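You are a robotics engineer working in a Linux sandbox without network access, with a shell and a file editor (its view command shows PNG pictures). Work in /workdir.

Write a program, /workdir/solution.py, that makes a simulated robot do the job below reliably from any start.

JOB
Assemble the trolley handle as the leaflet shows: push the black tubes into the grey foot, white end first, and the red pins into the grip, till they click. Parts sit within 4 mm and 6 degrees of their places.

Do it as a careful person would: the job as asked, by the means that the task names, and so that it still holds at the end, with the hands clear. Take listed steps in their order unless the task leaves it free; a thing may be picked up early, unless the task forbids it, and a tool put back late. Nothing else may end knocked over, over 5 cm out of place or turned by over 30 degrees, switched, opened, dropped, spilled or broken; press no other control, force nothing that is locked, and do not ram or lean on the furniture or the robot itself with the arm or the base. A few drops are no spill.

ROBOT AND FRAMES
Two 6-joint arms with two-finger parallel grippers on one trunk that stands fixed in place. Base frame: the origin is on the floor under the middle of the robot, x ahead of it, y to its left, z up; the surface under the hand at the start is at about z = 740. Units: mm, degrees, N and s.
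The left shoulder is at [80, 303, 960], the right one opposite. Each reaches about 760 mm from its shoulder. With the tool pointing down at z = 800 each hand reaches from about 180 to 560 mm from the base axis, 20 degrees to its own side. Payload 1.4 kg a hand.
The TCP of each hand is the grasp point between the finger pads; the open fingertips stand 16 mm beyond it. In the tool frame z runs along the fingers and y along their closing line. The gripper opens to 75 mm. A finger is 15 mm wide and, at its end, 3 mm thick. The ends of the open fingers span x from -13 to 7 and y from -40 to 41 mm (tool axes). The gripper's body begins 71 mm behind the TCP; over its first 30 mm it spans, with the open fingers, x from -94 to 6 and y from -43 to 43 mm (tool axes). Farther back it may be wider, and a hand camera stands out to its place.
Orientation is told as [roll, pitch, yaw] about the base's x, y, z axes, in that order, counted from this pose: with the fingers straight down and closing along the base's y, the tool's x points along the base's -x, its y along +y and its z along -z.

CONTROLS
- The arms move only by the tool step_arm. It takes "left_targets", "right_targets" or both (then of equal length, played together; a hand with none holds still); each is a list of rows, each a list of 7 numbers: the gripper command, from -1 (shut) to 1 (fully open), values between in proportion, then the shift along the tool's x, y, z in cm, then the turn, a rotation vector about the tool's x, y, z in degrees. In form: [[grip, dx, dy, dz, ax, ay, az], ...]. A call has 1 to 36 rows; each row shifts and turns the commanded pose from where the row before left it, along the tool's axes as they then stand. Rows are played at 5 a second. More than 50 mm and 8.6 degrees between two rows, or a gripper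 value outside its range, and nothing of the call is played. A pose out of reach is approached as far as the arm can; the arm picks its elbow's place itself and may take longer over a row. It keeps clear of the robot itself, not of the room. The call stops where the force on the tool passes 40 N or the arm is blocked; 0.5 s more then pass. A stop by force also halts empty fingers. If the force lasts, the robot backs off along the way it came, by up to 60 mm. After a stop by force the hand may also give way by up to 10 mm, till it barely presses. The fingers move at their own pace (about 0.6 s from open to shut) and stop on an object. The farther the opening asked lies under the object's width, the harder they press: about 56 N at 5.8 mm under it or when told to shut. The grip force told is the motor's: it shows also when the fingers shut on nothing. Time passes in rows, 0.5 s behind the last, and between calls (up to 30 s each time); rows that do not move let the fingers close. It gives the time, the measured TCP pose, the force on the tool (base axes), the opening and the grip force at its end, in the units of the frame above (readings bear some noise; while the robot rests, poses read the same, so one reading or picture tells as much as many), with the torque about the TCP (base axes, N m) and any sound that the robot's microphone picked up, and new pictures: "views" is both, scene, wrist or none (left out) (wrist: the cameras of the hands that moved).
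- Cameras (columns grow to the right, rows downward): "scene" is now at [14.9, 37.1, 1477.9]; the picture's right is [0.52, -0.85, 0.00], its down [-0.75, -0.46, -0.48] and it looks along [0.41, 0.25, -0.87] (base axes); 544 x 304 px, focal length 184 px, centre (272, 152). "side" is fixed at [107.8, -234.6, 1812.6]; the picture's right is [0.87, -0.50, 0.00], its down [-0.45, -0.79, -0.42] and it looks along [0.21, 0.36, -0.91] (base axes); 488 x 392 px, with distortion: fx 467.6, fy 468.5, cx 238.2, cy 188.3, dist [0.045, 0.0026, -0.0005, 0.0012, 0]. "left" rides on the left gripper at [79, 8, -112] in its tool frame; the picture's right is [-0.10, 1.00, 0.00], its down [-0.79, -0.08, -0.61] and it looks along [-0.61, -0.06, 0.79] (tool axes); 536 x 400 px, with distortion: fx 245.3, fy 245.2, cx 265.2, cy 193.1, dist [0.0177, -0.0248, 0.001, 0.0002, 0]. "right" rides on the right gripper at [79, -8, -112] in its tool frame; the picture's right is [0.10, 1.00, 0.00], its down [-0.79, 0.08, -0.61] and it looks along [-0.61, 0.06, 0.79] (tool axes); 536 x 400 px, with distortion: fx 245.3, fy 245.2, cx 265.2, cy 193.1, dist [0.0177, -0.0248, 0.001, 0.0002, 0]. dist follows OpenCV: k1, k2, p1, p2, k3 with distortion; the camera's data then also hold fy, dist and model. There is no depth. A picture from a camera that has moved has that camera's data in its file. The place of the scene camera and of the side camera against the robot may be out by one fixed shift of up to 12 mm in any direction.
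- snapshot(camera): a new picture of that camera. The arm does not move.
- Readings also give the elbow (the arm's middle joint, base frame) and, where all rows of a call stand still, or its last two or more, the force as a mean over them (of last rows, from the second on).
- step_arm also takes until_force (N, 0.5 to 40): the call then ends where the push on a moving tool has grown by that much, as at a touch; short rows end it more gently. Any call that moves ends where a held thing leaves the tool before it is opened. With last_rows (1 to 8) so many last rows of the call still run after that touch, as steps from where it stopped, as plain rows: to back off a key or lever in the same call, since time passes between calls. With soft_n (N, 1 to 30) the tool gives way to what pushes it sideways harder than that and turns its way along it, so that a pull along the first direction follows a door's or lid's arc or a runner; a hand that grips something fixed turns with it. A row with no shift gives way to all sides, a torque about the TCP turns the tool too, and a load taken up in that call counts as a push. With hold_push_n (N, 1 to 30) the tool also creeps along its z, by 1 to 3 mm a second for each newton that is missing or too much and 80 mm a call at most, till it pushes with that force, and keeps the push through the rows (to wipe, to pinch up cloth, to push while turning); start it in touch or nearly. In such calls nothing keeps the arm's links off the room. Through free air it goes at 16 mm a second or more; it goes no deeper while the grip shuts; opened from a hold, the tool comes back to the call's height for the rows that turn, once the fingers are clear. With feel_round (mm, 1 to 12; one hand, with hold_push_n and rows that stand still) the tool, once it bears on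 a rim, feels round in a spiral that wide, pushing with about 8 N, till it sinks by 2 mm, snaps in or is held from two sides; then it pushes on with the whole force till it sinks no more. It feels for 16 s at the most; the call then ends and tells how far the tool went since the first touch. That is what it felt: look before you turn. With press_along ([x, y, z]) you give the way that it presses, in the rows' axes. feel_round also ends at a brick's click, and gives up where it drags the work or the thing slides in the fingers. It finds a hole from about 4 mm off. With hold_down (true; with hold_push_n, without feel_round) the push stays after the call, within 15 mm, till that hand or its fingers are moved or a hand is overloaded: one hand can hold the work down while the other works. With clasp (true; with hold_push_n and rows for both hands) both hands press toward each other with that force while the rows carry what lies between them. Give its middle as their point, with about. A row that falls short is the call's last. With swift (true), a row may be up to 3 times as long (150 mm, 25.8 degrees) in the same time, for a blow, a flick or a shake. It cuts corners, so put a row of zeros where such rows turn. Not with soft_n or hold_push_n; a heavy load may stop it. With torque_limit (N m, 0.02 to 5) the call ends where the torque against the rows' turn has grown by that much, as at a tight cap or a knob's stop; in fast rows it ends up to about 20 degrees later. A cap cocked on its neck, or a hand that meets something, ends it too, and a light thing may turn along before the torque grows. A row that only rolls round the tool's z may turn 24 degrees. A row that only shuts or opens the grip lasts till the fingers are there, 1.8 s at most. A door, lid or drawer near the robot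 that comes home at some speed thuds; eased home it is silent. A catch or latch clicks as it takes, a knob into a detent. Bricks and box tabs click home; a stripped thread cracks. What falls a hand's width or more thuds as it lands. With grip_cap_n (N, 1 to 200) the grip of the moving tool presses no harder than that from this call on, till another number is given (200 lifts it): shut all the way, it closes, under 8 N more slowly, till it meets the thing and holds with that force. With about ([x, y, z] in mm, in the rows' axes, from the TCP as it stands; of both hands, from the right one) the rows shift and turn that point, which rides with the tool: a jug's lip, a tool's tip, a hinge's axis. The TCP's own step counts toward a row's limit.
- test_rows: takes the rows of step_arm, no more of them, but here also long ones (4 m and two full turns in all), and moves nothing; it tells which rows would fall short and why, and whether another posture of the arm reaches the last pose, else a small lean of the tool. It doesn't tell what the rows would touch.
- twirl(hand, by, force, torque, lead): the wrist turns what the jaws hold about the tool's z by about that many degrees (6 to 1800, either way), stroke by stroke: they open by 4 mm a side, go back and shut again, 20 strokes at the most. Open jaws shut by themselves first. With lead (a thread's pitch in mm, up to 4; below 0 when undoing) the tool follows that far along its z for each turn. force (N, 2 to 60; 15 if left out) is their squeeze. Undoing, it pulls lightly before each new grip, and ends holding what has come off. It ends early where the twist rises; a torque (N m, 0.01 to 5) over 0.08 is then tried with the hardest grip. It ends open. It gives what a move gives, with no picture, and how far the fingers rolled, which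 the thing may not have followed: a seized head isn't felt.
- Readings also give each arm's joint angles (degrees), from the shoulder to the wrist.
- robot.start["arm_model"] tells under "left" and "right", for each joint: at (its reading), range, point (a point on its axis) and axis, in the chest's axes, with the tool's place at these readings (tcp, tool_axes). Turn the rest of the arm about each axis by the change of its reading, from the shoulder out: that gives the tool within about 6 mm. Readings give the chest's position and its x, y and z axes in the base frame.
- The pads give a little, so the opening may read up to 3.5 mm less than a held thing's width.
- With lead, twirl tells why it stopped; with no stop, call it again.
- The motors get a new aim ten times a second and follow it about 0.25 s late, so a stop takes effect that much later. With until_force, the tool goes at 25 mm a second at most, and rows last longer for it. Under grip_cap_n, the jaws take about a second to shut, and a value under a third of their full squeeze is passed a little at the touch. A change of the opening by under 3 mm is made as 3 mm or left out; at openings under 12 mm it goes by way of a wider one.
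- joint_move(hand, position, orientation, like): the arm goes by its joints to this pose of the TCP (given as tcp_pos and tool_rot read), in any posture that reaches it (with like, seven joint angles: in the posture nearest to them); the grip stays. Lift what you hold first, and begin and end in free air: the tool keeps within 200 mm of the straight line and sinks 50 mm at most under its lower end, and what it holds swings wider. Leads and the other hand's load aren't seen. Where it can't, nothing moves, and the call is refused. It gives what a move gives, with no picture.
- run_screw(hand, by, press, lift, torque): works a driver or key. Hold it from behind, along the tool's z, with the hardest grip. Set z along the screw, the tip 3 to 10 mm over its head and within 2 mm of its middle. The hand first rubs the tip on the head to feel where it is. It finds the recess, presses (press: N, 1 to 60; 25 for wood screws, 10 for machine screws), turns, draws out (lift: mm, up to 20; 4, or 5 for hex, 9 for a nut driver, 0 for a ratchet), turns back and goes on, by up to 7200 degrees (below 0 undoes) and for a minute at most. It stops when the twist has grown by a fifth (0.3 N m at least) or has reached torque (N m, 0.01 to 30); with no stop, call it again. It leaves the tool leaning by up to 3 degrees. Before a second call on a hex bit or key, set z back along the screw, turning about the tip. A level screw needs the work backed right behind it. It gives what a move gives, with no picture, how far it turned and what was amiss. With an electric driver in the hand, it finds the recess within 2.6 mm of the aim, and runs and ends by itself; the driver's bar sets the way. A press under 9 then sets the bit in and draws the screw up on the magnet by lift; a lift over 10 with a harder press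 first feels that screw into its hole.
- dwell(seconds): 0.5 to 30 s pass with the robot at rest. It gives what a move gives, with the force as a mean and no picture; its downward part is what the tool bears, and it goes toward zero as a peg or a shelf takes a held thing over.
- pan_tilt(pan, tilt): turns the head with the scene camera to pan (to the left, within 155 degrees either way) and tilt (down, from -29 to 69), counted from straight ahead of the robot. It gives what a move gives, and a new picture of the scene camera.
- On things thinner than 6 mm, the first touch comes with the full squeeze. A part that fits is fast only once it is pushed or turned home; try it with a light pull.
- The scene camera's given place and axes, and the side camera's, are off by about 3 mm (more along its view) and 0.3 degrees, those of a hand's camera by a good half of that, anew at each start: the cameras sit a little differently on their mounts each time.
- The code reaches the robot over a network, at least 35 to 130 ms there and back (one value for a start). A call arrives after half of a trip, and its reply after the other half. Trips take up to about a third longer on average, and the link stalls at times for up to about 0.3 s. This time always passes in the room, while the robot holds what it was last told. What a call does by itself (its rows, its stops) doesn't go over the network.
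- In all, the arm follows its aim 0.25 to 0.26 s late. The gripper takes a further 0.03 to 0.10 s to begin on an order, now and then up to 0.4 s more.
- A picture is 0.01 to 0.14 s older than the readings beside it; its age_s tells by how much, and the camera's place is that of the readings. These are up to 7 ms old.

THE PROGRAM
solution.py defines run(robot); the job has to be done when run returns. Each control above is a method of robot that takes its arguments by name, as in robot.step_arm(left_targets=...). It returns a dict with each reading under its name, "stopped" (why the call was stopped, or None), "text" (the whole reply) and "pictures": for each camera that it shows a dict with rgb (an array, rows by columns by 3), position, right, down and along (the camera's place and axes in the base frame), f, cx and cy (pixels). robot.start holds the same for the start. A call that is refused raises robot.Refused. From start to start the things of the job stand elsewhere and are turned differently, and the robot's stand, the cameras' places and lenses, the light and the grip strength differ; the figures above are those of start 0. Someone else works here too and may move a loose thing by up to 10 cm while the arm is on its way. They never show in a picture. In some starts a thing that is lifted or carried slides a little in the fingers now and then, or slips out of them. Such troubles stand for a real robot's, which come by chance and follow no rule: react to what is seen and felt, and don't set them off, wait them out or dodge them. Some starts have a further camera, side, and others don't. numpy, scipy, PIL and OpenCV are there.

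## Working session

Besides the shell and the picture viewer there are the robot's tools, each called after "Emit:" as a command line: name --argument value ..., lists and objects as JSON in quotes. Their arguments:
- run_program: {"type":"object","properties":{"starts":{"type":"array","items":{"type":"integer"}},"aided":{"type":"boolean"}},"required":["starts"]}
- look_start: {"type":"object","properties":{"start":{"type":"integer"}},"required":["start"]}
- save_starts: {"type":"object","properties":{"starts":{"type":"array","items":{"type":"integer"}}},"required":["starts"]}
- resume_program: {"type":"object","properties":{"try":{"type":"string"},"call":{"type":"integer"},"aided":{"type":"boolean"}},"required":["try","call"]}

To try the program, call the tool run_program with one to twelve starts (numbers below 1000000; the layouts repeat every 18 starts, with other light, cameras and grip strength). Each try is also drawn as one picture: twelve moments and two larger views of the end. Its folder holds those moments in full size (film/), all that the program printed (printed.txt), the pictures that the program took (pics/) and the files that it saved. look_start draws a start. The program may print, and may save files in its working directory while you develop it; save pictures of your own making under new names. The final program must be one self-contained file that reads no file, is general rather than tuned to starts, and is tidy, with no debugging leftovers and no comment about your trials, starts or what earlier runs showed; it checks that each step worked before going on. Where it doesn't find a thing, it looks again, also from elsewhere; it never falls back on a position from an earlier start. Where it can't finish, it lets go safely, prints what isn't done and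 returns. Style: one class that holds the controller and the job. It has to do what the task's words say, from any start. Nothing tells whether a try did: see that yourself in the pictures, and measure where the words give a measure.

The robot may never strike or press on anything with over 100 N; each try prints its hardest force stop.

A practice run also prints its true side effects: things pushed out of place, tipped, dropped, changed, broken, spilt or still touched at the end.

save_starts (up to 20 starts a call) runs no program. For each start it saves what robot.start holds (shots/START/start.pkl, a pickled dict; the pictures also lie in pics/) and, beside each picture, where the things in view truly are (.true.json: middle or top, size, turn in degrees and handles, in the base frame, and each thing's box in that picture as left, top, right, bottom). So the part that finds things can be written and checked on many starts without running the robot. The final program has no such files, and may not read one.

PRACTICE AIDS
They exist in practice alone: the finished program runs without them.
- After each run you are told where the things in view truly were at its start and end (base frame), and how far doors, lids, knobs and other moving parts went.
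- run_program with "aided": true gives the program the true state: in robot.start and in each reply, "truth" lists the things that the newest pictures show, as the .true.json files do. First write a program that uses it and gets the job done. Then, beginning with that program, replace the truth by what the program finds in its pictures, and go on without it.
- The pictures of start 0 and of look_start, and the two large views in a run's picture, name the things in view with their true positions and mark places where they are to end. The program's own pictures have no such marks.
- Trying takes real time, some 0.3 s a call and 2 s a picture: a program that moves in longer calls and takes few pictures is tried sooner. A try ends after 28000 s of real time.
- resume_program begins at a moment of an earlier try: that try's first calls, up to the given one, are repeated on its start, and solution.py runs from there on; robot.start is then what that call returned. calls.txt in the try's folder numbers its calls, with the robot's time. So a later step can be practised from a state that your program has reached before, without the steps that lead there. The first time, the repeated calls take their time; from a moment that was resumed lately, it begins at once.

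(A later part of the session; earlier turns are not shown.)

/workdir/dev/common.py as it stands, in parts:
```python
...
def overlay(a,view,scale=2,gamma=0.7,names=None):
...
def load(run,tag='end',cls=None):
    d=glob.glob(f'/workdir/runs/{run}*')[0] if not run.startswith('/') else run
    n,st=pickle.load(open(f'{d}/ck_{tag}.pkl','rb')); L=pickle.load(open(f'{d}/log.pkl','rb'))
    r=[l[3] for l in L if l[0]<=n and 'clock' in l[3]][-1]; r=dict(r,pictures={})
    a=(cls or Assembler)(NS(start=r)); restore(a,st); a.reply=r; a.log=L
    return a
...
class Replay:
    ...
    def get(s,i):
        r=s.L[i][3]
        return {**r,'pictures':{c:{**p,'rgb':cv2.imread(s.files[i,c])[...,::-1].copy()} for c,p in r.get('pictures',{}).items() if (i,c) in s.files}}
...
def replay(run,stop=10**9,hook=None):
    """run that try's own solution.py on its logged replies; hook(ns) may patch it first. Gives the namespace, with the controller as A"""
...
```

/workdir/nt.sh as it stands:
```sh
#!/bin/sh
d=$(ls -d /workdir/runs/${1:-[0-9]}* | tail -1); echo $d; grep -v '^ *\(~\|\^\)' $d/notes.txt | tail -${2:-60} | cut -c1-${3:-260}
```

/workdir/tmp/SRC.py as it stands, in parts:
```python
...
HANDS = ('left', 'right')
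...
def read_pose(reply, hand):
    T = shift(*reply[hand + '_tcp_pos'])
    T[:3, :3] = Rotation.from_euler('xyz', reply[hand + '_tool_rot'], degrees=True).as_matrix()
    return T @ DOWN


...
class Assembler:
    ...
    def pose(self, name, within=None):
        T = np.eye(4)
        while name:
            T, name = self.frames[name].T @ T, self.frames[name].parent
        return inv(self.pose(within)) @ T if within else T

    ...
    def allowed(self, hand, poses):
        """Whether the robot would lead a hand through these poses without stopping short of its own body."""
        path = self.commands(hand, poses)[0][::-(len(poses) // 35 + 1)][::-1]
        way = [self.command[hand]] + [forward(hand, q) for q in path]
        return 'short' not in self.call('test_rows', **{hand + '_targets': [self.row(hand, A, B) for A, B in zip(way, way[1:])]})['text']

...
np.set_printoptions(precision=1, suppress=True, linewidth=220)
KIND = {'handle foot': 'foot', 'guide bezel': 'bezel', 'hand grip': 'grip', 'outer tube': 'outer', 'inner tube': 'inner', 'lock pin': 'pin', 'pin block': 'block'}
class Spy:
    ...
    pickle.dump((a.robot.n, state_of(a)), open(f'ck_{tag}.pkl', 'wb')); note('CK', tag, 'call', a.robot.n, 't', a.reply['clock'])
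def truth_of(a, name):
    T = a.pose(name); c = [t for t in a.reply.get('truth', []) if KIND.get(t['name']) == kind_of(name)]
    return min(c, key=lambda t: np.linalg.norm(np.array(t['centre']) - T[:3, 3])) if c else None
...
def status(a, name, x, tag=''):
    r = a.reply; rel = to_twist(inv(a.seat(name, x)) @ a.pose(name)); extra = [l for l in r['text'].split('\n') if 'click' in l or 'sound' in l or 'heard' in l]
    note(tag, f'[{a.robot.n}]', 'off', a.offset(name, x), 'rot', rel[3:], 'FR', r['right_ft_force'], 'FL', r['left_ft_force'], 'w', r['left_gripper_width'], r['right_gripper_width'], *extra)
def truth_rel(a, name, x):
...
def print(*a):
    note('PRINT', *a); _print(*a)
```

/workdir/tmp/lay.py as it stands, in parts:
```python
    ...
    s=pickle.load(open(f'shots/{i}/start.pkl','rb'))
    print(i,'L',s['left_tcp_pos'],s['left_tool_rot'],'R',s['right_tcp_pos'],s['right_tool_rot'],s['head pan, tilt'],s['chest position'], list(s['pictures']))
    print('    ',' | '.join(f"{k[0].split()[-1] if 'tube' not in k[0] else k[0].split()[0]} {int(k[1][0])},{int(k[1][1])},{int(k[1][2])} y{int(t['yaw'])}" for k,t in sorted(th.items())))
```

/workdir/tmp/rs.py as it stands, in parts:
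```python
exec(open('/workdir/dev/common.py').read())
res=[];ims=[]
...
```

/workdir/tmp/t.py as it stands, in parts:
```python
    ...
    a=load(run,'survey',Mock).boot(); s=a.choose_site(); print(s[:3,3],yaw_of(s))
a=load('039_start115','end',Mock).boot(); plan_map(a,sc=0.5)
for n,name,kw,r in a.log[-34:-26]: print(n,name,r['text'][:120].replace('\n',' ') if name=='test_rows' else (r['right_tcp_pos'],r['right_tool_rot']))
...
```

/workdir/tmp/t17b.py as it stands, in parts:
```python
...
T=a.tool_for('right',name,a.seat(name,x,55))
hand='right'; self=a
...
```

```bash
cd /workdir; cat > tmp/q.py <<'E'
exec(open('/workdir/dev/common.py').read())
L=pickle.load(open('/workdir/runs/039_start115/log.pkl','rb'))
last=None
for n,name,kw,r in L:
    for t in r.get('truth',[]):
        if t['name']=='handle foot':
            c=np.array(t['centre'])
            if last is None or np.linalg.norm(c-last)>4: print(n,name,c,t['yaw'],r['left_tcp_pos'],r['left_gripper_width']); last=c
a=load('039_start115','foot'); print(a.pose('foot')[:3,3],a.site[:3,3])
for n,name,kw,r in L:
    if name=='test_rows' and 147<n<196: print(n,len(kw['right_targets']),r['text'][:200].replace('\n',' | '))
E
python3 tmp/q.py | cut -c1-260 | head -40
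```

```text
0 start [381. 379. 753.] 36.0 [257.7, 299.5, 1017.1] 75.0
54 step_arm [379. 381. 803.] 36.0 [378.5, 383.7, 807.0] 35.3
57 step_arm [393. 317. 802.] -5.0 [392.9, 317.8, 805.9] 35.3
59 step_arm [395. 315. 759.] -5.0 [394.7, 316.9, 762.3] 35.3
60 step_arm [396. 316. 753.] -5.0 [396.0, 317.7, 756.2] 35.3
107 step_arm [352. 353. 753.] -5.0 [366.4, 322.1, 816.5] 75.0
[405.6 315.7 753. ] [405. 315. 753.]
149 24 right hand would fall short: row 19, 20, 21 (row 19: the arm would meet the robot's body; short by 6.0 mm and 3.0 degrees; no clear posture reaches the last pose from here; it does with the tool turne
150 31 right hand would fall short: row 30, 31 (row 30: the arm would meet the robot's body; short by 8.0 mm and 0.0 degrees; no clear posture reaches the last pose from here; it does with the tool turned by
151 31 right hand would fall short: row 30, 31 (row 30: the arm would meet the robot's body; short by 8.0 mm and 0.0 degrees; no clear posture reaches the last pose from here; it does with the tool turned by
152 27 right hand would fall short: row 21, 25, 26, 27 (row 21: the arm would meet the robot's body; short by 8.0 mm and 3.0 degrees; no clear posture reaches the last pose from here; it does with the tool t
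153 31 right hand would fall short: row 30, 31 (row 30: the arm would meet the robot's body; short by 10.0 mm and 0.0 degrees; no clear posture reaches the last pose from here; it does with the tool turned b
154 34 right hand would fall short: row 30, 31, 32, 33, 34 (row 30: the arm would meet the robot's body; short by 5.0 mm and 0.0 degrees; no clear posture reaches the last pose from here; it does with the to
155 22 right hand would fall short: row 20, 21, 22 (row 20: the arm would meet the robot's body; short by 5.0 mm and 0.0 degrees; no clear posture reaches the last pose from here; it does with the tool turne
156 21 right hand would fall short: row 21 (row 21: the arm would meet the robot's body; short by 21.0 mm and 0.0 degrees; no clear posture reaches the last pose from here; it does with the tool turned by [-
157 30 right hand would fall short: row 28, 29, 30 (row 28: the arm would meet the robot's body; short by 14.0 mm and 0.0 degrees; no clear posture reaches the last pose from here; it does with the tool turn
158 33 right hand would fall short: row 32, 33 (row 32: the arm would meet the robot's body; short by 18.0 mm and 0.0 degrees; no clear posture reaches the last pose from here; it does with the tool turned b
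159 19 right hand would fall short: row 18, 19 (row 18: the arm would meet the robot's body; short by 15.0 mm and 0.0 degrees; no clear posture reaches the last pose from here; it does with the tool turned b
160 24 right hand would fall short: row 23, 24 (row 23: the arm would meet the robot's body; short by 17.0 mm and 1.0 degrees; no clear posture reaches the last pose from here; it does with the tool turned b
161 22 right hand would fall short: row 22 (row 22: the arm would meet the robot's body; short by 27.0 mm and 0.0 degrees; no clear posture reaches the last pose from here; it does with the tool turned by [-
162 18 right hand would fall short: row 17, 18 (row 17: the arm would meet the robot's body; short by 22.0 mm and 0.0 degrees; no clear posture reaches the last pose from here; it does with the tool turned b
163 18 right hand would fall short: row 17, 18 (row 17: the arm would meet the robot's body; short by 9.0 mm and 0.0 degrees; no clear posture reaches the last pose from here; it does with the tool turned by
164 22 right hand would fall short: row 21, 22 (row 21: the arm would meet the robot's body; short by 23.0 mm and 0.0 degrees; no clear posture reaches the last pose from here; it does with the tool turned b
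165 27 right hand would fall short: row 26, 27 (row 26: the arm would meet the robot's body; short by 22.0 mm and 0.0 degrees; no clear posture reaches the last pose from here; it does with the tool turned b
166 23 right hand would fall short: row 22, 23 (row 22: the arm would meet the robot's body; short by 8.0 mm and 0.0 degrees; no clear posture reaches the last pose from here; it does with the tool turned by
167 21 right hand would fall short: row 20, 21 (row 20: the arm would meet the robot's body; short by 24.0 mm and 0.0 degrees; no clear posture reaches the last pose from here; it does with the tool turned b
168 21 right hand would fall short: row 20, 21 (row 20: the arm would meet the robot's body; short by 24.0 mm and 0.0 degrees; no clear posture reaches the last pose from here; it does with the tool turned b
169 24 right hand would fall short: row 23, 24 (row 23: the arm would meet the robot's body; short by 25.0 mm and 0.0 degrees; no clear posture reaches the last pose from here; it does with the tool turned b
170 29 right hand would fall short: row 28, 29 (row 28: the arm would meet the robot's body; short by 24.0 mm and 0.0 degrees; no clear posture reaches the last pose from here; it does with the tool turned b
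171 26 right hand would fall short: row 25, 26 (row 25: the arm would meet the robot's body; short by 24.0 mm and 0.0 degrees; no clear posture reaches the last pose from here; it does with the tool turned b
172 22 right hand would fall short: row 18, 19, 20, 21, 22 (row 18: the arm would meet the robot's body; short by 55.0 mm and 0.0 degrees; no clear posture reaches the last pose from here; it does with the t
173 19 right hand would fall short: row 16, 17, 18, 19 (row 16: the arm would meet the robot's body; short by 51.0 mm and 0.0 degrees; no clear posture reaches the last pose from here; it does with the tool 
174 22 right hand would fall short: row 19, 20, 21, 22 (row 19: the arm would meet the robot's body; short by 6.0 mm and 0.0 degrees; no clear posture reaches the last pose from here; it does with the tool t
175 19 right hand would fall short: row 17, 18, 19 (row 17: the arm would meet the robot's body; short by 21.0 mm and 0.0 degrees; no clear posture reaches the last pose from here; it does with the tool turn
176 19 right hand would fall short: row 16, 17, 18, 19 (row 16: the arm would meet the robot's body; short by 6.0 mm and 1.0 degrees; no clear posture reaches the last pose from here; it does with the tool t
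177 28 right hand would fall short: row 23, 24, 25, 26, 27, 28 (row 23: the arm would meet the robot's body; short by 13.0 mm and 2.0 degrees; no clear posture reaches the last pose from here; it does with t
178 19 right hand would fall short: row 17, 18, 19 (row 17: the arm would meet the robot's body; short by 21.0 mm and 3.0 degrees; no clear posture reaches the last pose from here; it does with the tool turn
179 28 right hand would fall short: row 24, 25, 26, 27, 28 (row 24: the arm would meet the robot's body; short by 15.0 mm and 3.0 degrees; no clear posture reaches the last pose from here; it does with the t
180 23 right hand would fall short: row 20, 21, 22, 23 (row 20: the arm would meet the robot's body; short by 14.0 mm and 4.0 degrees; no clear posture reaches the last pose from here; it does with the tool 
181 20 right hand would fall short: row 17, 18, 19, 20 (row 17: the arm would meet the robot's body; short by 9.0 mm and 4.0 degrees; no clear posture reaches the last pose from here; it does with the tool t
```

```bash
cd /workdir; grep -l -i "someone\|moved by" runs/03[4-9]*/* 2>/dev/null | head; ls runs/039_start115 | head -30; cat runs/039_start115/printed.txt | tail -5; for d in runs/03[4-9]_*; do n=$(grep -c "not where it was\|has moved" $d/notes.txt); [ "$n" != 0 ] && echo $(basename $d) $(grep "not where it was\|has moved" $d/notes.txt | cut -c15- | tr '\n' ';'); done
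```

```text
calls.txt
ck_end.pkl
ck_foot.pkl
ck_survey.pkl
film
film.png
log.pkl
notes.txt
pics
printed.txt
solution.py
Trouble: no free way for the right hand
Trouble: no free way for the right hand
Trouble: no free way for the right hand
Trouble: no free way for the right hand
EXC Trouble('gave up') drive:2027 > body:2069 > must:2058
035_start10 the bezel has moved;
036_start10 the inner 2 is not where it was;
037_start17 the pin 1 is not where it was;
038_start112 the pin 1 has moved;
038_start115 the inner 2 has moved; the inner 2 has moved; the inner 2 is not where it was;
038_start116 the outer 2 has moved;
039_start122 the pin 1 is not where it was;
039_start136 the outer 1 has moved;
```

```bash
cd /workdir; ./nt.sh 039_start123 900 170 | grep -v "^     true\|^shove" | head -150
```

```text
/workdir/runs/039_start123
[0 0s] survey
[0 0s] overview
[39 78s] search
CK survey call 39 t 78.0
[71 89s] shift_part left outer 2
[71 89s] grasp left outer 2
[87 112s] release left
[91 117s] shift_part left foot
[91 117s] grasp left foot
[108 146s] release left
site [390. 240. 753.] 10.0
CK foot call 112 t 151.8
[112 152s] join outer 1 -65.0
[138 156s] shift_part right inner 1
[138 156s] grasp right inner 1
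[153 184s] release right
[157 189s] shift_part right grip
[157 189s] grasp right grip
PRINT Trouble: stopped in row 6 (right hand): the held thing left the tool; the commanded pose is now the measured one
   at Trouble attempt:1929 > fit_next:1948 > join:1899 > enter:1854 > make_room:1642 > relocate:1537 > shift_part:1461 > lift:1403 > move:1132 > follow:1119 > send:1073 >
[166 205s] recover
[166 205s] set_command right
[167 206s] search
[173 218s] join outer 1 -65.0
[178 225s] shift_part right grip
[178 225s] grasp right grip
[197 258s] release right
[201 264s] fetch outer 1
[202 264s] grasp right outer 1
[216 288s] grasp left foot
[227 306s] engage outer 1 -65.0
[238 322s] slide outer 1 -65.0 2
[239 324s] release right
[242 329s] snap_home outer 1 -65.0
press [252] 18 skew [ 0. -7.] stroke 2.0 tips [1.6 1.4 0.2] SNAP
[254 351s] release left
CK 0outer call 257 t 355.6
[257 356s] join outer 2 65.0
[257 356s] fetch outer 2
[281 361s] shift_part left outer 2
[281 361s] grasp left outer 2
[300 392s] release left
[306 403s] grasp right outer 2
[318 423s] grasp left foot
[331 442s] engage outer 2 65.0
[353 469s] slide outer 2 65.0 2
[354 472s] release right
[357 477s] snap_home outer 2 65.0
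press [371] 18 skew [ 0. -7.] stroke 2.0 tips [ 0.7  2.4 -1.4] SNAP
[373 504s] release left
CK 1outer call 376 t 508.9
[376 509s] join bezel 0
[376 509s] fetch bezel
[376 509s] shift_part left bezel
[378 515s] grasp left bezel
PRINT Trouble: stopped in row 7 (left hand): the held thing left the tool; the commanded pose is now the measured one
   at Trouble attempt:1929 > fit_next:1948 > join:1899 > enter:1855 > fetch:1664 > relocate:1537 > shift_part:1461 > lift:1403 > move:1132 > follow:1119 > send:1073 > ste
[389 530s] recover
[389 530s] set_command left
[390 530s] search
[393 533s] join bezel 0
[393 533s] fetch bezel
[393 533s] shift_part left bezel
[393 533s] grasp left bezel
[407 556s] release left
[413 567s] grasp right bezel
[430 590s] grasp left foot
[439 605s] engage bezel 0
PRINT Trouble: stopped in row 2 (right hand): the force on the tool passed its limit at 40 N (the readings are from after the stop); the commanded pose is now the measure
   at Trouble attempt:1929 > fit_next:1948 > join:1899 > enter:1860 > engage:1756 > aim:1725 > settle:1129 > follow:1119 > send:1073 > step:1093
[593 804s] recover
[602 815s] release right
[606 821s] set_command right
[607 822s] release left
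[610 827s] search
[610 827s] join bezel 0
[610 827s] fetch bezel
[612 830s] grasp right bezel
[624 844s] grasp left foot
PRINT Trouble: the jaws did not close on the foot
   at Trouble attempt:1929 > fit_next:1948 > join:1899 > enter:1858 > steady:1693 > grasp:1358 > close_on:1392
[639 865s] recover
[646 875s] release right
[650 881s] search
[650 881s] join bezel 0
[650 881s] fetch bezel
[650 881s] grasp right bezel
[662 895s] grasp left foot
PRINT Trouble: the jaws did not close on the foot
   at Trouble attempt:1929 > fit_next:1948 > join:1899 > enter:1858 > steady:1693 > grasp:1358 > close_on:1392
[677 916s] recover
[684 926s] release right
[688 932s] search
[688 932s] join bezel 0
[688 932s] fetch bezel
[688 932s] grasp right bezel
[700 946s] grasp left foot
PRINT Trouble: the jaws did not close on the foot
   at Trouble attempt:1929 > fit_next:1948 > join:1899 > enter:1858 > steady:1693 > grasp:1358 > close_on:1392
[715 967s] recover
[722 977s] release right
[726 983s] search
[726 983s] join bezel 0
[726 983s] fetch bezel
[726 983s] grasp right bezel
[738 997s] grasp left foot
PRINT Trouble: the jaws did not close on the foot
   at Trouble attempt:1929 > fit_next:1948 > join:1899 > enter:1858 > steady:1693 > grasp:1358 > close_on:1392
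[753 1018s] recover
[762 1029s] release right
[766 1035s] search
[766 1035s] join bezel 0
[766 1035s] fetch bezel
[766 1035s] grasp right bezel
[778 1050s] grasp left foot
PRINT Trouble: no way to take the foot
   at Trouble attempt:1929 > fit_next:1948 > join:1899 > enter:1858 > steady:1693 > grasp:1362
[778 1050s] recover
[783 1056s] release right
[787 1062s] search
[787 1062s] join bezel 0
[787 1062s] fetch bezel
[787 1062s] grasp right bezel
PRINT Trouble: stopped in row 7 (right hand): the held thing left the tool; the commanded pose is now the measured one
   at Trouble attempt:1929 > fit_next:1948 > join:1899 > enter:1855 > fetch:1660 > lift:1403 > move:1132 > follow:1119 > send:1073 > step:1093
PRINT EXC Trouble('gave up') drive:2027 > body:2069 > must:2058
   at Trouble drive:2027 > body:2069 > must:2058
cpu 83
CK end call 795 t 1073.5
```

```bash
cd /workdir; awk '/engage bezel/{f=1} f{print} /\[593/{exit}' runs/039_start123/notes.txt | cut -c1-210 | awk 'NR<45 || NR%6==0'
```

```text
[439 605s] engage bezel 0
     true [   1.4 -251.1    5. ] yaw 10.0 10.0 z [740.0, 775.0] [740.0, 766.0] est [   2.7 -251.2   10.7] sd [0.4, 0.41, 0.55, 0.4, 0.34, 0.17]
     true [   2.4 -240.1    5. ] yaw 10.0 10.0 z [740.0, 777.0] [740.0, 766.0] est [   5.1 -239.1   10.4] sd [0.35, 0.57, 0.5, 0.4, 0.33, 0.16]
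     true [   2.4 -240.1    5. ] yaw 10.0 10.0 z [740.0, 776.0] [740.0, 766.0] est [   5.  -239.9   10.1] sd [0.34, 0.58, 0.49, 0.4, 0.32, 0.16]
     true [   2.5 -239.1    5. ] yaw 10.0 10.0 z [740.0, 777.0] [740.0, 766.0] est [   5.2 -239.    10.2] sd [0.34, 0.6, 0.48, 0.39, 0.32, 0.15]
shove 16 0 [464] off [ 6.8 16.9 10.2] rot [-0.1 -1.5  0.1] FR [-1.5, -4.0, 5.0] FL [-1.2, 1.0, 16.6] w 35.3 25.1
shove 11 0.3 [465] off [ 6.1 17.5  9.6] rot [-0.5 -1.4  0.1] FR [-2.3, -4.6, 4.7] FL [-1.6, 0.1, 17.3] w 35.3 25.1
     true [   3.9 -237.3    5. ] yaw 10.0 10.0 z [740.0, 777.0] [740.0, 766.0] est [   6.6 -236.4    9.8] sd [0.35, 0.47, 0.51, 0.41, 0.38, 0.17]
shove 25 0 [467] off [ 7.9 20.8 10.1] rot [ 0.1 -1.9  0.3] FR [2.4, 1.5, 1.8] FL [-0.8, 0.5, 17.8] w 35.3 25.1
     true [   4.8 -237.4    5. ] yaw 10.0 10.0 z [740.0, 775.0] [740.0, 766.0] est [   6.5 -238.1    9.4] sd [0.34, 0.43, 0.51, 0.42, 0.37, 0.17]
     true [   3.9 -237.3    5. ] yaw 10.0 10.0 z [740.0, 776.0] [740.0, 766.0] est [   5.4 -238.4    9.6] sd [0.33, 0.48, 0.48, 0.41, 0.32, 0.16]
     true [   3.9 -237.3    5. ] yaw 10.0 10.0 z [740.0, 775.0] [740.0, 766.0] est [   5.3 -237.9    9.5] sd [0.33, 0.49, 0.48, 0.41, 0.32, 0.16]
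     true [   2.9 -237.1    5. ] yaw 10.0 10.0 z [740.0, 776.0] [740.0, 766.0] est [   4.8 -238.1    9.5] sd [0.32, 0.5, 0.47, 0.41, 0.31, 0.15]
shove 16 0 [492] off [ 4.1 16.9 10.7] rot [ 0.3 -0.7  0.1] FR [-2.4, -4.0, 4.4] FL [0.1, 0.1, 17.5] w 35.3 25.1
shove 11 0.3 [493] off [ 4.3 17.1 10.5] rot [-0.5 -0.6  0.1] FR [-0.8, -4.5, 3.2] FL [0.4, 0.0, 19.6] w 35.3 25.1
     true [   2.9 -237.1    6. ] yaw 10.0 10.0 z [740.0, 778.0] [740.0, 766.0] est [   4.6 -235.2   10.3] sd [0.34, 0.59, 0.52, 0.44, 0.4, 0.18]
shove 25 0 [495] off [ 5.  21.6  9.5] rot [ 0.4 -1.4  0. ] FR [0.9, 0.7, 1.0] FL [-0.5, 0.7, 19.0] w 35.3 25.1
     true [   2.7 -238.1    4. ] yaw 10.0 10.0 z [740.0, 775.0] [740.0, 766.0] est [   4.1 -239.5    9.2] sd [0.34, 0.61, 0.5, 0.44, 0.37, 0.17]
     true [   2.7 -238.1    4. ] yaw 10.0 10.0 z [740.0, 775.0] [740.0, 766.0] est [   4.  -238.5    9.2] sd [0.33, 0.62, 0.47, 0.44, 0.32, 0.16]
     true [   2.7 -238.1    5. ] yaw 10.0 10.0 z [740.0, 775.0] [740.0, 766.0] est [   3.9 -238.6    9.2] sd [0.33, 0.62, 0.48, 0.44, 0.32, 0.16]
     true [   2.7 -238.1    4. ] yaw 10.0 10.0 z [740.0, 775.0] [740.0, 766.0] est [   4.1 -237.8    8.9] sd [0.33, 0.62, 0.48, 0.43, 0.31, 0.16]
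shove 16 0 [520] off [ 3.5 17.5  9.1] rot [-0.1 -0.3  0. ] FR [-2.8, -3.2, 3.7] FL [-1.6, 0.6, 18.1] w 35.3 25.1
shove 11 0.3 [521] off [ 3.4 17.1  9. ] rot [-0.7 -0.6  0.1] FR [0.0, -2.6, 2.8] FL [-1.9, -0.1, 18.5] w 35.3 25.1
     true [   2.9 -237.1    5. ] yaw 10.0 10.0 z [740.0, 777.0] [740.0, 766.0] est [   4.3 -235.1    9.6] sd [0.34, 0.66, 0.51, 0.45, 0.39, 0.18]
shove 25 0 [523] off [ 5.1 21.   9.3] rot [ 0.4 -1.1 -0.1] FR [1.5, 1.9, 1.2] FL [0.3, -0.7, 18.2] w 35.3 25.1
     true [   2.7 -238.1    4. ] yaw 10.0 10.0 z [740.0, 774.0] [740.0, 766.0] est [   4.2 -239.1    9. ] sd [0.35, 0.66, 0.59, 0.46, 0.67, 0.17]
     true [   2.7 -238.1    5. ] yaw 10.0 10.0 z [740.0, 777.0] [740.0, 766.0] est [   4.6 -238.9   10. ] sd [0.34, 0.66, 0.58, 0.45, 0.59, 0.17]
     true [   2.7 -238.1    6. ] yaw 10.0 10.0 z [740.0, 778.0] [740.0, 766.0] est [   5.  -237.8   10.5] sd [0.34, 0.66, 0.58, 0.45, 0.58, 0.16]
     true [   3.7 -238.3    6. ] yaw 10.0 10.0 z [740.0, 778.0] [740.0, 766.0] est [   5.1 -237.7   11. ] sd [0.34, 0.64, 0.57, 0.44, 0.56, 0.16]
shove 16 0 [548] off [ 7.  15.7 10.7] rot [ 0.3 -0.6  0. ] FR [1.4, 0.0, 5.3] FL [2.1, -0.2, 18.4] w 35.3 25.1
shove 11 0.3 [549] off [ 8.3 14.6 10.5] rot [-0.6 -1.   0.2] FR [3.4, -0.4, 6.3] FL [0.5, 0.8, 17.0] w 35.3 25.1
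shove 5 0.8 [550] off [ 9.  14.3 10.4] rot [-1.  -1.2  0.3] FR [2.1, -1.2, 6.1] FL [-0.1, 0.4, 17.7] w 35.3 25.1
     true [   3.9 -237.3    6. ] yaw 10.0 10.0 z [740.0, 779.0] [740.0, 766.0] est [   6.3 -231.7   11.9] sd [0.33, 0.69, 0.47, 0.47, 0.39, 0.19]
shove 25 0 [552] off [ 7.1 18.8 13.4] rot [ 0.2 -1.9  0.6] FR [2.0, 2.9, 3.4] FL [0.9, 0.3, 19.6] w 35.3 25.1
     true [   3.7 -238.3    6. ] yaw 10.0 10.0 z [740.0, 779.0] [740.0, 766.0] est [   6.4 -236.4   12.6] sd [0.33, 0.68, 0.46, 0.47, 0.37, 0.18]
     true [   3.7 -238.3    7. ] yaw 10.0 10.0 z [740.0, 779.0] [740.0, 766.0] est [   5.6 -236.1   12.2] sd [0.33, 0.67, 0.53, 0.46, 0.46, 0.17]
     true [   3.7 -238.3    6. ] yaw 10.0 10.0 z [740.0, 779.0] [740.0, 766.0] est [   5.5 -236.1   12.3] sd [0.32, 0.65, 0.44, 0.46, 0.33, 0.16]
     true [   2.7 -238.1    7. ] yaw 10.0 10.0 z [740.0, 779.0] [740.0, 766.0] est [   5.1 -236.1   12.4] sd [0.32, 0.65, 0.43, 0.45, 0.31, 0.16]
shove 16 0 [577] off [ 3.8 15.5 13.4] rot [ 0.3 -1.3 -0.2] FR [-2.4, -2.7, 5.4] FL [-1.6, 0.6, 18.0] w 35.3 25.1
shove 11 0.3 [578] off [ 6.5 13.9 12.8] rot [ 0.1 -1.5 -0.5] FR [3.2, 0.7, 6.8] FL [-1.8, 0.0, 17.4] w 35.3 25.1
shove 5 0.8 [579] off [14.5  9.2  9. ] rot [ 0.2 -5.9  0.4] FR [-8.0, -9.9, 5.8] FL [-0.6, -0.1, 18.4] w 35.3 25.1
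     true [   0.7 -237.2    0. ] yaw 12.0 13.0 z [740.0, 766.0] [740.0, 767.0] est [  14.3 -226.6    7.1] sd [0.75, 0.69, 0.82, 0.48, 0.84, 0.25]
shove 25 0 [581] off [ 8.2 21.2 10.7] rot [ 0.6 -1.9  0.4] FR [3.5, 3.0, 3.2] FL [-0.6, 1.6, 17.5] w 35.3 25.1
     true [   3.5 -243.     3. ] yaw 13.0 12.0 z [740.0, 771.0] [740.0, 767.0] est [   6.1 -239.2    9. ] sd [0.58, 0.71, 0.73, 0.49, 0.7, 0.22]
[593 804s] recover
```

```bash
cd /workdir; cat dev/calls.py; python3 dev/calls.py 039_start123 624 640 left foot | cut -c1-230
```

```text
import pickle,sys,glob,re
# usage: calls.py run from to [hand] [thing]
L=pickle.load(open(glob.glob(f'/workdir/runs/{sys.argv[1]}*')[0]+'/log.pkl','rb')); lo,hi=int(sys.argv[2]),int(sys.argv[3]); h=sys.argv[4] if len(sys.argv)>4 else 'right'
for n,name,kw,r in L:
    if lo<=n<=hi:
        x=[l[:230] for l in r['text'].split('\n') if not re.match(r'(left|right|chest|head|clock)[_ :]',l)]
        if 'clock' not in r: print(n,name,x); continue
        t=[(t['centre'],t['yaw'],t.get('tilt')) for t in r.get('truth',[]) if len(sys.argv)>5 and sys.argv[5] in t['name']]
        print(n,name[:4],len(kw.get(h+'_targets',[])),'P'*bool(r['pictures']),r[h+'_tcp_pos'],r[h+'_tool_rot'],'w',r[h+'_gripper_width'],'F',r[h+'_ft_force'],*t,*x)
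624 step 0 P [247.0, 471.3, 977.8] [1.0, -11.4, 25.1] w 48.3 F [0.6, -0.2, -0.5] ([388.0, 250.0, 753.0], 14.0, 91) stops so far: 1, the hardest at 40 N
625 test_rows ['every row is in reach']
626 step 13  [395.8, 251.7, 850.1] [1.0, -2.0, 13.7] w 75.0 F [-3.2, 1.0, -0.2] ([388.0, 250.0, 753.0], 14.0, 91) stops so far: 1, the hardest at 40 N
627 step 1 P [395.9, 251.8, 850.2] [1.0, -2.0, 13.7] w 75.0 F [-2.1, 0.1, -0.8] ([388.0, 250.0, 753.0], 14.0, 91) stops so far: 1, the hardest at 40 N
628 step 9  [395.8, 251.4, 820.8] [0.8, -1.9, 13.9] w 56.0 F [-0.2, -0.2, 0.5] ([388.0, 250.0, 753.0], 14.0, 91) stops so far: 1, the hardest at 40 N
629 step 2  [392.1, 251.1, 815.3] [1.3, -1.5, 13.3] w 56.0 F [-0.4, 0.3, 0.8] ([388.0, 250.0, 753.0], 14.0, 91) stops so far: 1, the hardest at 40 N
630 step 2  [392.0, 251.0, 815.3] [1.3, -1.4, 13.3] w 56.0 F [1.1, 0.6, 0.9] ([388.0, 250.0, 753.0], 14.0, 91) stops so far: 1, the hardest at 40 N
631 step 2  [391.2, 251.5, 814.9] [1.3, -1.3, 13.2] w 56.0 F [0.0, 0.3, 1.6] ([388.0, 250.0, 753.0], 14.0, 91) stops so far: 1, the hardest at 40 N
632 step 2  [391.1, 251.5, 814.8] [1.3, -1.3, 13.2] w 56.0 F [0.5, -0.2, 1.0] ([388.0, 250.0, 753.0], 14.0, 91) stops so far: 1, the hardest at 40 N
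633 step 1 P [391.1, 251.5, 814.8] [1.3, -1.3, 13.2] w 56.0 F [0.2, 0.3, 0.2] ([388.0, 250.0, 753.0], 14.0, 91) stops so far: 1, the hardest at 40 N
634 step 12  [392.6, 252.3, 786.5] [1.6, -1.5, 13.2] w 56.0 F [-0.1, 0.2, -0.3] ([388.0, 250.0, 753.0], 14.0, 91) stops so far: 1, the hardest at 40 N
635 step 2  [390.3, 251.3, 783.9] [1.4, -0.9, 13.0] w 56.0 F [-0.5, 0.1, 0.5] ([388.0, 250.0, 753.0], 14.0, 91) stops so far: 1, the hardest at 40 N
636 step 2  [390.2, 251.8, 784.0] [1.4, -0.9, 13.0] w 56.0 F [-1.1, 0.5, 0.3] ([388.0, 250.0, 753.0], 14.0, 91) stops so far: 1, the hardest at 40 N
637 step 2  [390.7, 251.8, 783.8] [1.4, -0.9, 13.0] w 56.0 F [-0.5, -0.2, 0.1] ([388.0, 250.0, 753.0], 14.0, 91) stops so far: 1, the hardest at 40 N
638 step 2  [389.8, 252.5, 782.9] [1.7, -1.1, 13.0] w 56.0 F [0.4, -0.2, 0.5] ([388.0, 250.0, 753.0], 14.0, 91) stops so far: 1, the hardest at 40 N
639 step 2  [388.7, 252.9, 782.8] [1.8, -0.8, 12.8] w 0.0 F [-0.9, 0.8, 0.6] ([388.0, 250.0, 753.0], 14.0, 91) stops so far: 1, the hardest at 40 N
640 test_rows ['every row is in reach']
```

```bash
cd /workdir; sed -n 80,200p dev/common.py; cat > tmp/q.py <<'E'
exec(open('/workdir/dev/common.py').read())
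def hook(ns):
    A=ns['Assembler']; st=A.study
    def study(a,hand,first=()):
        v=st(a,hand,first)
        n=ns['R'].n
        if n>370 and (n<470 or n>575):
            out=f'{n} {hand[0]} '
            for h in HANDS: out+=f"{h[0]}dz {(a.pose(h)[:3,3]-read_pose(a.reply,h)[:3,3]).round(1)} "
            for nm in ('foot','bezel'):
                t=ns['truth_of'](a,nm); T=a.pose(nm)
                if t: out+=f"| {nm} {(T[:3,3]-t['centre']).round(1)} {'s' if a.frames[nm].seen==v.clock else 'M' if a.frames[nm].missed==v.clock else '-'} roll {np.degrees(T[2,0]):.1f} z{t['foot_top_z']}"
            print(out)
        if n in (440,445,463,627,633): cv2.imwrite(f'/workdir/tmp/o_{n}_{hand}.png',overlay(a,v,2))
        return v
    A.study=study
replay('039_start123',640,hook)
E
python3 tmp/q.py | cut -c1-230
```

```text
    except Done: pass
    os.chdir(cwd); return ns
Trouble: stopped in row 6 (right hand): the held thing left the tool; the commanded pose is now the measured one
381 l ldz [ 8.9 -4.1 -3.7] rdz [ 11.6  19.2 -10.2] | foot [ 6.1 -1.3  0.4] - roll 0.0 z[740.0, 767.0]| bezel [ 7.6 -1.6  0. ] s roll -0.0 z[740.0, 766.0]
384 l ldz [ 7.6 -3.2 -4. ] rdz [ 11.6  19.2 -10.2] | foot [ 6.1 -1.3  0.4] - roll 0.0 z[740.0, 767.0]| bezel [ 7.7 -1.7  0. ] s roll -0.0 z[740.0, 766.0]
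Trouble: stopped in row 7 (left hand): the held thing left the tool; the commanded pose is now the measured one
393 l ldz [ 8.4 -1.9 -4.4] rdz [ 11.5  19.6 -10.2] | foot [ 6.8 -1.5  0.4] s roll 0.0 z[740.0, 767.0]| bezel [ 7.8 -1.6  0. ] s roll 0.0 z[740.0, 766.0]
396 l ldz [10.1 -3.4 -3.7] rdz [ 11.5  20.  -10.2] | foot [ 7.4 -0.8  0.4] - roll -0.0 z[740.0, 767.0]| bezel [ 8.3 -0.7  0. ] s roll -0.0 z[740.0, 766.0]
398 l ldz [10.2 -3.7 -3.6] rdz [ 11.5  20.  -10.2] | foot [ 7.5 -0.7  0.4] - roll -0.0 z[740.0, 767.0]| bezel [ 8.2 -0.5  0. ] s roll 0.0 z[740.0, 766.0]
402 l ldz [ 9.9 -3.3 -3.9] rdz [ 11.5  20.  -10.2] | foot [ 7.5 -0.7  0.4] - roll -0.0 z[740.0, 767.0]| bezel [ 8.9 -1.  -1.3] s roll -0.9 z[790.0, 817.0]
405 l ldz [ 9.4  2.9 -4.8] rdz [ 11.8  19.9 -10.3] | foot [ 8.  -1.3  0.4] - roll -0.1 z[740.0, 767.0]| bezel [ 7.7 -1.2 -1.4] s roll -1.1 z[790.0, 817.0]
411 l ldz [ 9.4  2.5 -5.2] rdz [ 12.   19.7 -10.3] | foot [ 8.1 -1.7  0.4] - roll -0.1 z[740.0, 767.0]| bezel [ 7.9 -1.3  0. ] s roll -0.0 z[740.0, 766.0]
416 r ldz [10.7 -2.9 -3.1] rdz [ 12.9 -15.6  -2.3] | foot [ 7.9 -1.8  0.4] s roll -0.1 z[740.0, 767.0]| bezel [ 8.  -1.2 -0. ] s roll -0.0 z[740.0, 766.0]
419 r ldz [10.7 -2.9 -3.1] rdz [ 11.7 -14.6  -2.2] | foot [ 8.1 -1.9  0.4] - roll -0.1 z[740.0, 767.0]| bezel [ 8.2 -1.4 -0.1] s roll -0.1 z[740.0, 766.0]
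427 r ldz [10.7 -2.9 -3.1] rdz [ 11.6 -15.   -2.8] | foot [ 8.1 -1.9  0.4] - roll -0.0 z[740.0, 767.0]| bezel [ 7.1 -2.5  1.4] s roll 0.1 z[790.0, 816.0]
430 r ldz [10.7 -2.9 -3.1] rdz [ 12.7 -16.3  -2. ] | foot [ 8.3 -1.8  0.3] s roll 0.2 z[740.0, 767.0]| bezel [ 7.  -0.1  6.6] s roll 4.2 z[760.0, 787.0]
433 l ldz [ 8.8 -0.3 -1.7] rdz [ 12.7 -16.2  -2. ] | foot [ 8.2 -1.7  0.3] s roll 0.2 z[740.0, 767.0]| bezel [7.1 0.3 6.6] - roll 4.2 z[760.0, 787.0]
435 l ldz [ 8.5 -0.7 -1.6] rdz [ 12.8 -16.1  -2.2] | foot [ 8.3 -1.6  0.4] s roll 0.2 z[740.0, 767.0]| bezel [7.2 0.5 6.6] - roll 4.3 z[760.0, 787.0]
440 r ldz [ 7.6 -0.1  0.5] rdz [ 14.  -16.6  -1.2] | foot [ 7.3  0.2 -0. ] - roll 0.1 z[740.0, 766.0]| bezel [8.  0.3 5.2] s roll 1.8 z[740.0, 775.0]
440 l ldz [ 7.5 -0.3  0.3] rdz [ 14.1 -16.6  -1.3] | foot [ 7.4  0.4 -0. ] s roll -0.0 z[740.0, 766.0]| bezel [8.1 0.3 5.2] s roll 1.8 z[740.0, 775.0]
446 r ldz [ 7.6 -0.3  0.3] rdz [ 14.5 -16.7  -1.5] | foot [ 7.7  0.4 -0. ] - roll -0.0 z[740.0, 766.0]| bezel [9.6 1.8 5.1] s roll 1.5 z[740.0, 777.0]
446 l ldz [ 7.6 -0.3  0.2] rdz [ 14.5 -16.7  -1.5] | foot [7.6 0.4 0. ] s roll -0.0 z[740.0, 766.0]| bezel [9.6 1.7 5. ] s roll 1.5 z[740.0, 777.0]
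452 r ldz [ 7.7 -0.4  0.3] rdz [ 14.6 -16.4  -1.4] | foot [7.9 0.4 0. ] - roll -0.0 z[740.0, 766.0]| bezel [9.9 0.9 5. ] s roll 1.6 z[740.0, 776.0]
452 l ldz [ 7.7 -0.4  0.2] rdz [ 14.6 -16.4  -1.4] | foot [7.8 0.4 0. ] s roll -0.0 z[740.0, 766.0]| bezel [9.8 0.9 4.9] s roll 1.6 z[740.0, 776.0]
458 r ldz [ 7.8 -0.4  0.2] rdz [ 14.3 -16.4  -1.6] | foot [ 8.   0.4 -0. ] - roll -0.1 z[740.0, 766.0]| bezel [10.3  0.9  5. ] s roll 1.3 z[740.0, 777.0]
458 l ldz [ 7.8 -0.4  0.2] rdz [ 14.2 -16.4  -1.6] | foot [ 7.9  0.4 -0. ] s roll -0.1 z[740.0, 766.0]| bezel [10.2  0.8  5. ] s roll 1.3 z[740.0, 777.0]
466 r ldz [ 7.8 -0.2  0.2] rdz [ 15.5 -17.3  -1.2] | foot [8. 1. 0.] - roll -0.2 z[740.0, 766.0]| bezel [10.3  2.3  5. ] s roll 1.3 z[740.0, 777.0]
466 l ldz [ 7.7 -0.2  0.2] rdz [ 15.5 -17.3  -1.2] | foot [ 8.  1. -0.] s roll -0.2 z[740.0, 766.0]| bezel [10.3  2.3  4.9] s roll 1.3 z[740.0, 777.0]
468 r ldz [ 8.  -0.3  0.2] rdz [ 14.  -16.6  -2.5] | foot [ 8.1 -0.   0. ] - roll -0.2 z[740.0, 766.0]| bezel [ 9.7 -0.4  4.3] s roll 1.6 z[740.0, 775.0]
468 l ldz [ 8.1 -0.3  0.2] rdz [ 13.9 -16.6  -2.6] | foot [ 8. -0. -0.] s roll -0.1 z[740.0, 766.0]| bezel [ 9.6 -0.4  4.2] s roll 1.6 z[740.0, 775.0]
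580 r ldz [ 9.8 -0.2  0.8] rdz [ 16.5 -15.3  -2.2] | foot [ 9.6 -1.2  0.1] s roll 0.0 z[740.0, 767.0]| bezel [18.3 11.4  5.4] s roll 3.7 z[740.0, 766.0]
580 l ldz [ 9.9 -0.3  0.9] rdz [ 16.5 -15.4  -2.2] | foot [ 9.8 -1.3  0.1] s roll 0.0 z[740.0, 767.0]| bezel [18.3 11.3  5.4] s roll 3.7 z[740.0, 766.0]
582 r ldz [10.3 -0.2  0.9] rdz [ 13.2 -15.7  -2. ] | foot [10.4 -1.4  0.1] - roll -0.0 z[740.0, 767.0]| bezel [13.6  3.1  5.2] s roll 2.6 z[740.0, 771.0]
582 l ldz [10.4 -0.2  1. ] rdz [ 13.1 -15.7  -2. ] | foot [10.4 -1.5  0.1] s roll 0.0 z[740.0, 767.0]| bezel [13.5  3.1  5.2] s roll 2.5 z[740.0, 771.0]
588 r ldz [10.6 -0.2  1. ] rdz [ 13.2 -16.4  -4.2] | foot [10.9 -1.7  0.1] - roll 0.1 z[740.0, 766.0]| bezel [17.8  6.2  3.4] s roll 3.9 z[740.0, 768.0]
588 l ldz [10.7 -0.3  1. ] rdz [ 13.1 -16.4  -4.2] | foot [10.9 -1.8  0. ] s roll 0.1 z[740.0, 766.0]| bezel [17.7  6.2  3.3] s roll 3.8 z[740.0, 768.0]
Trouble: stopped in row 2 (right hand): the force on the tool passed its limit at 40 N (the readings are from after the stop); the commanded pose is now the measured one
596 r ldz [10.5 -0.2  1.1] rdz [ 12.9 -14.5  -0.6] | foot [11.3 -1.7  1.8] M roll 0.2 z[740.0, 767.0]| bezel [ -4.1 -11.2 -12.7] s roll -3.1 z[809.0, 837.0]
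606 r ldz [ 9.5 -0.1  0.8] rdz [ 14.2 -14.3  -2. ] | foot [10.3 -1.6  1.5] s roll 0.0 z[740.0, 767.0]| bezel [ 9.6 -1.   0.2] s roll 0.2 z[740.0, 766.0]
615 r ldz [ 9.6 -3.5 -2.4] rdz [ 13.1 -16.2  -6.6] | foot [ 9.9 -0.4  0.5] s roll 0.1 z[740.0, 767.0]| bezel [ 9.3 -1.4  0.2] s roll 0.3 z[740.0, 766.0]
617 r ldz [ 9.6 -3.5 -2.4] rdz [ 13.8 -16.5  -5.7] | foot [ 9.7 -0.2  0.4] - roll 0.2 z[740.0, 767.0]| bezel [ 9.1 -1.4  0.2] s roll 0.3 z[740.0, 766.0]
621 r ldz [ 9.5 -3.4 -2.4] rdz [ 12.6 -16.4  -6.4] | foot [ 9.6 -0.4  0.5] - roll 0.2 z[740.0, 767.0]| bezel [ 9.5 -2.   0.9] s roll -0.1 z[789.0, 816.0]
624 r ldz [ 9.5 -3.4 -2.4] rdz [ 14.6 -17.2  -6.7] | foot [ 9.2 -0.5  0.5] - roll 0.2 z[740.0, 767.0]| bezel [ 9.1 -1.1 -0. ] s roll 0.7 z[760.0, 788.0]
627 l ldz [8.3 1.  0. ] rdz [ 14.5 -17.6  -6.6] | foot [ 8.9 -1.1  0.5] s roll 0.2 z[740.0, 767.0]| bezel [ 9.2 -1.2  0. ] s roll 0.6 z[760.0, 788.0]
633 l ldz [8.3 1.  0.1] rdz [ 14.5 -17.6  -6.7] | foot [ 9.  -1.1  0.5] s roll 0.2 z[740.0, 767.0]| bezel [ 9.3 -0.6  0.2] - roll 0.7 z[760.0, 788.0]
Trouble: the jaws did not close on the foot
```

```bash
cd /workdir; python3 dev/calls.py 039_start123 588 610 left | cut -c1-200; python3 - <<'E'
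import cv2,numpy as np
ims=[cv2.imread(f'/workdir/tmp/o_440_{h}.png') for h in ('right','left')]
cv2.imwrite('/workdir/tmp/v.png',np.hstack(ims))
E
```

```text
588 step 1 P [383.4, 248.9, 759.7] [1.3, -0.6, 9.7] w 35.3 F [0.2, 1.8, 17.7]
589 step 0  [383.5, 248.9, 759.6] [1.2, -0.6, 9.6] w 35.3 F [0.1, 2.4, 18.5]
590 step 0  [383.5, 248.9, 759.6] [1.2, -0.6, 9.6] w 35.3 F [-1.0, 1.6, 17.5]
591 step 0  [383.5, 248.9, 759.6] [1.2, -0.6, 9.6] w 35.3 F [-0.8, 2.7, 17.9]
592 step 0  [383.6, 248.8, 759.6] [1.1, -0.6, 9.5] w 35.3 F [0.6, 2.3, 17.5]
593 step 0  [382.9, 249.2, 761.6] [1.2, -0.3, 9.9] w 35.3 F [-0.2, 0.4, 1.5] stops so far: 1, the hardest at 40 N stopped in row 2 (right hand): the force on the tool passed its limit at 40 N (the rea
594 test_rows ['every row is in reach']
595 step 0  [384.1, 249.9, 761.4] [1.5, -0.7, 9.9] w 35.3 F [-0.5, 0.2, 0.1] stops so far: 1, the hardest at 40 N
596 step 0 P [384.0, 249.9, 761.4] [1.5, -0.7, 9.8] w 35.3 F [0.2, 0.4, 0.4] stops so far: 1, the hardest at 40 N
597 step 0  [384.0, 249.9, 761.3] [1.5, -0.7, 9.8] w 35.3 F [0.6, 0.2, 1.2] stops so far: 1, the hardest at 40 N
598 step 0  [384.0, 249.9, 761.3] [1.5, -0.7, 9.8] w 35.3 F [0.2, -0.2, 1.8] stops so far: 1, the hardest at 40 N
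599 step 0  [384.0, 249.9, 761.3] [1.5, -0.7, 9.8] w 35.3 F [1.0, -0.3, 1.5] stops so far: 1, the hardest at 40 N
600 step 0  [384.0, 249.9, 761.3] [1.5, -0.7, 9.8] w 35.3 F [-0.2, 0.2, 0.6] stops so far: 1, the hardest at 40 N
601 step 0  [384.0, 249.9, 761.3] [1.5, -0.7, 9.8] w 35.3 F [0.7, 0.8, 0.6] stops so far: 1, the hardest at 40 N
602 step 0  [384.0, 249.9, 761.3] [1.5, -0.7, 9.8] w 35.3 F [1.0, -0.3, 1.4] stops so far: 1, the hardest at 40 N
603 step 0  [384.0, 249.9, 761.3] [1.5, -0.7, 9.8] w 35.3 F [0.6, 0.6, 1.0] stops so far: 1, the hardest at 40 N
604 step 0  [384.0, 249.9, 761.3] [1.5, -0.7, 9.8] w 35.3 F [1.2, 0.8, 1.7] stops so far: 1, the hardest at 40 N
605 step 0  [384.0, 249.9, 761.3] [1.5, -0.7, 9.8] w 35.3 F [0.0, -0.4, 0.4] stops so far: 1, the hardest at 40 N
606 step 0 P [384.0, 249.9, 761.3] [1.5, -0.7, 9.8] w 35.3 F [-0.3, 0.3, 1.0] stops so far: 1, the hardest at 40 N
607 join 0  [384.0, 249.9, 761.3] [1.5, -0.7, 9.8] w 35.3 F [0.2, 0.5, 1.6] stops so far: 1, the hardest at 40 N
608 step 3  [388.3, 251.1, 785.8] [1.6, -1.0, 11.3] w 35.3 F [0.2, -0.4, -2.6] stops so far: 1, the hardest at 40 N
609 step 2  [389.9, 251.3, 788.4] [1.1, -1.3, 11.5] w 48.3 F [0.3, -0.6, -2.2] stops so far: 1, the hardest at 40 N
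610 step 9  [396.6, 251.3, 878.7] [0.3, -2.5, 13.2] w 48.3 F [0.8, -2.1, -0.6] stops so far: 1, the hardest at 40 N
```

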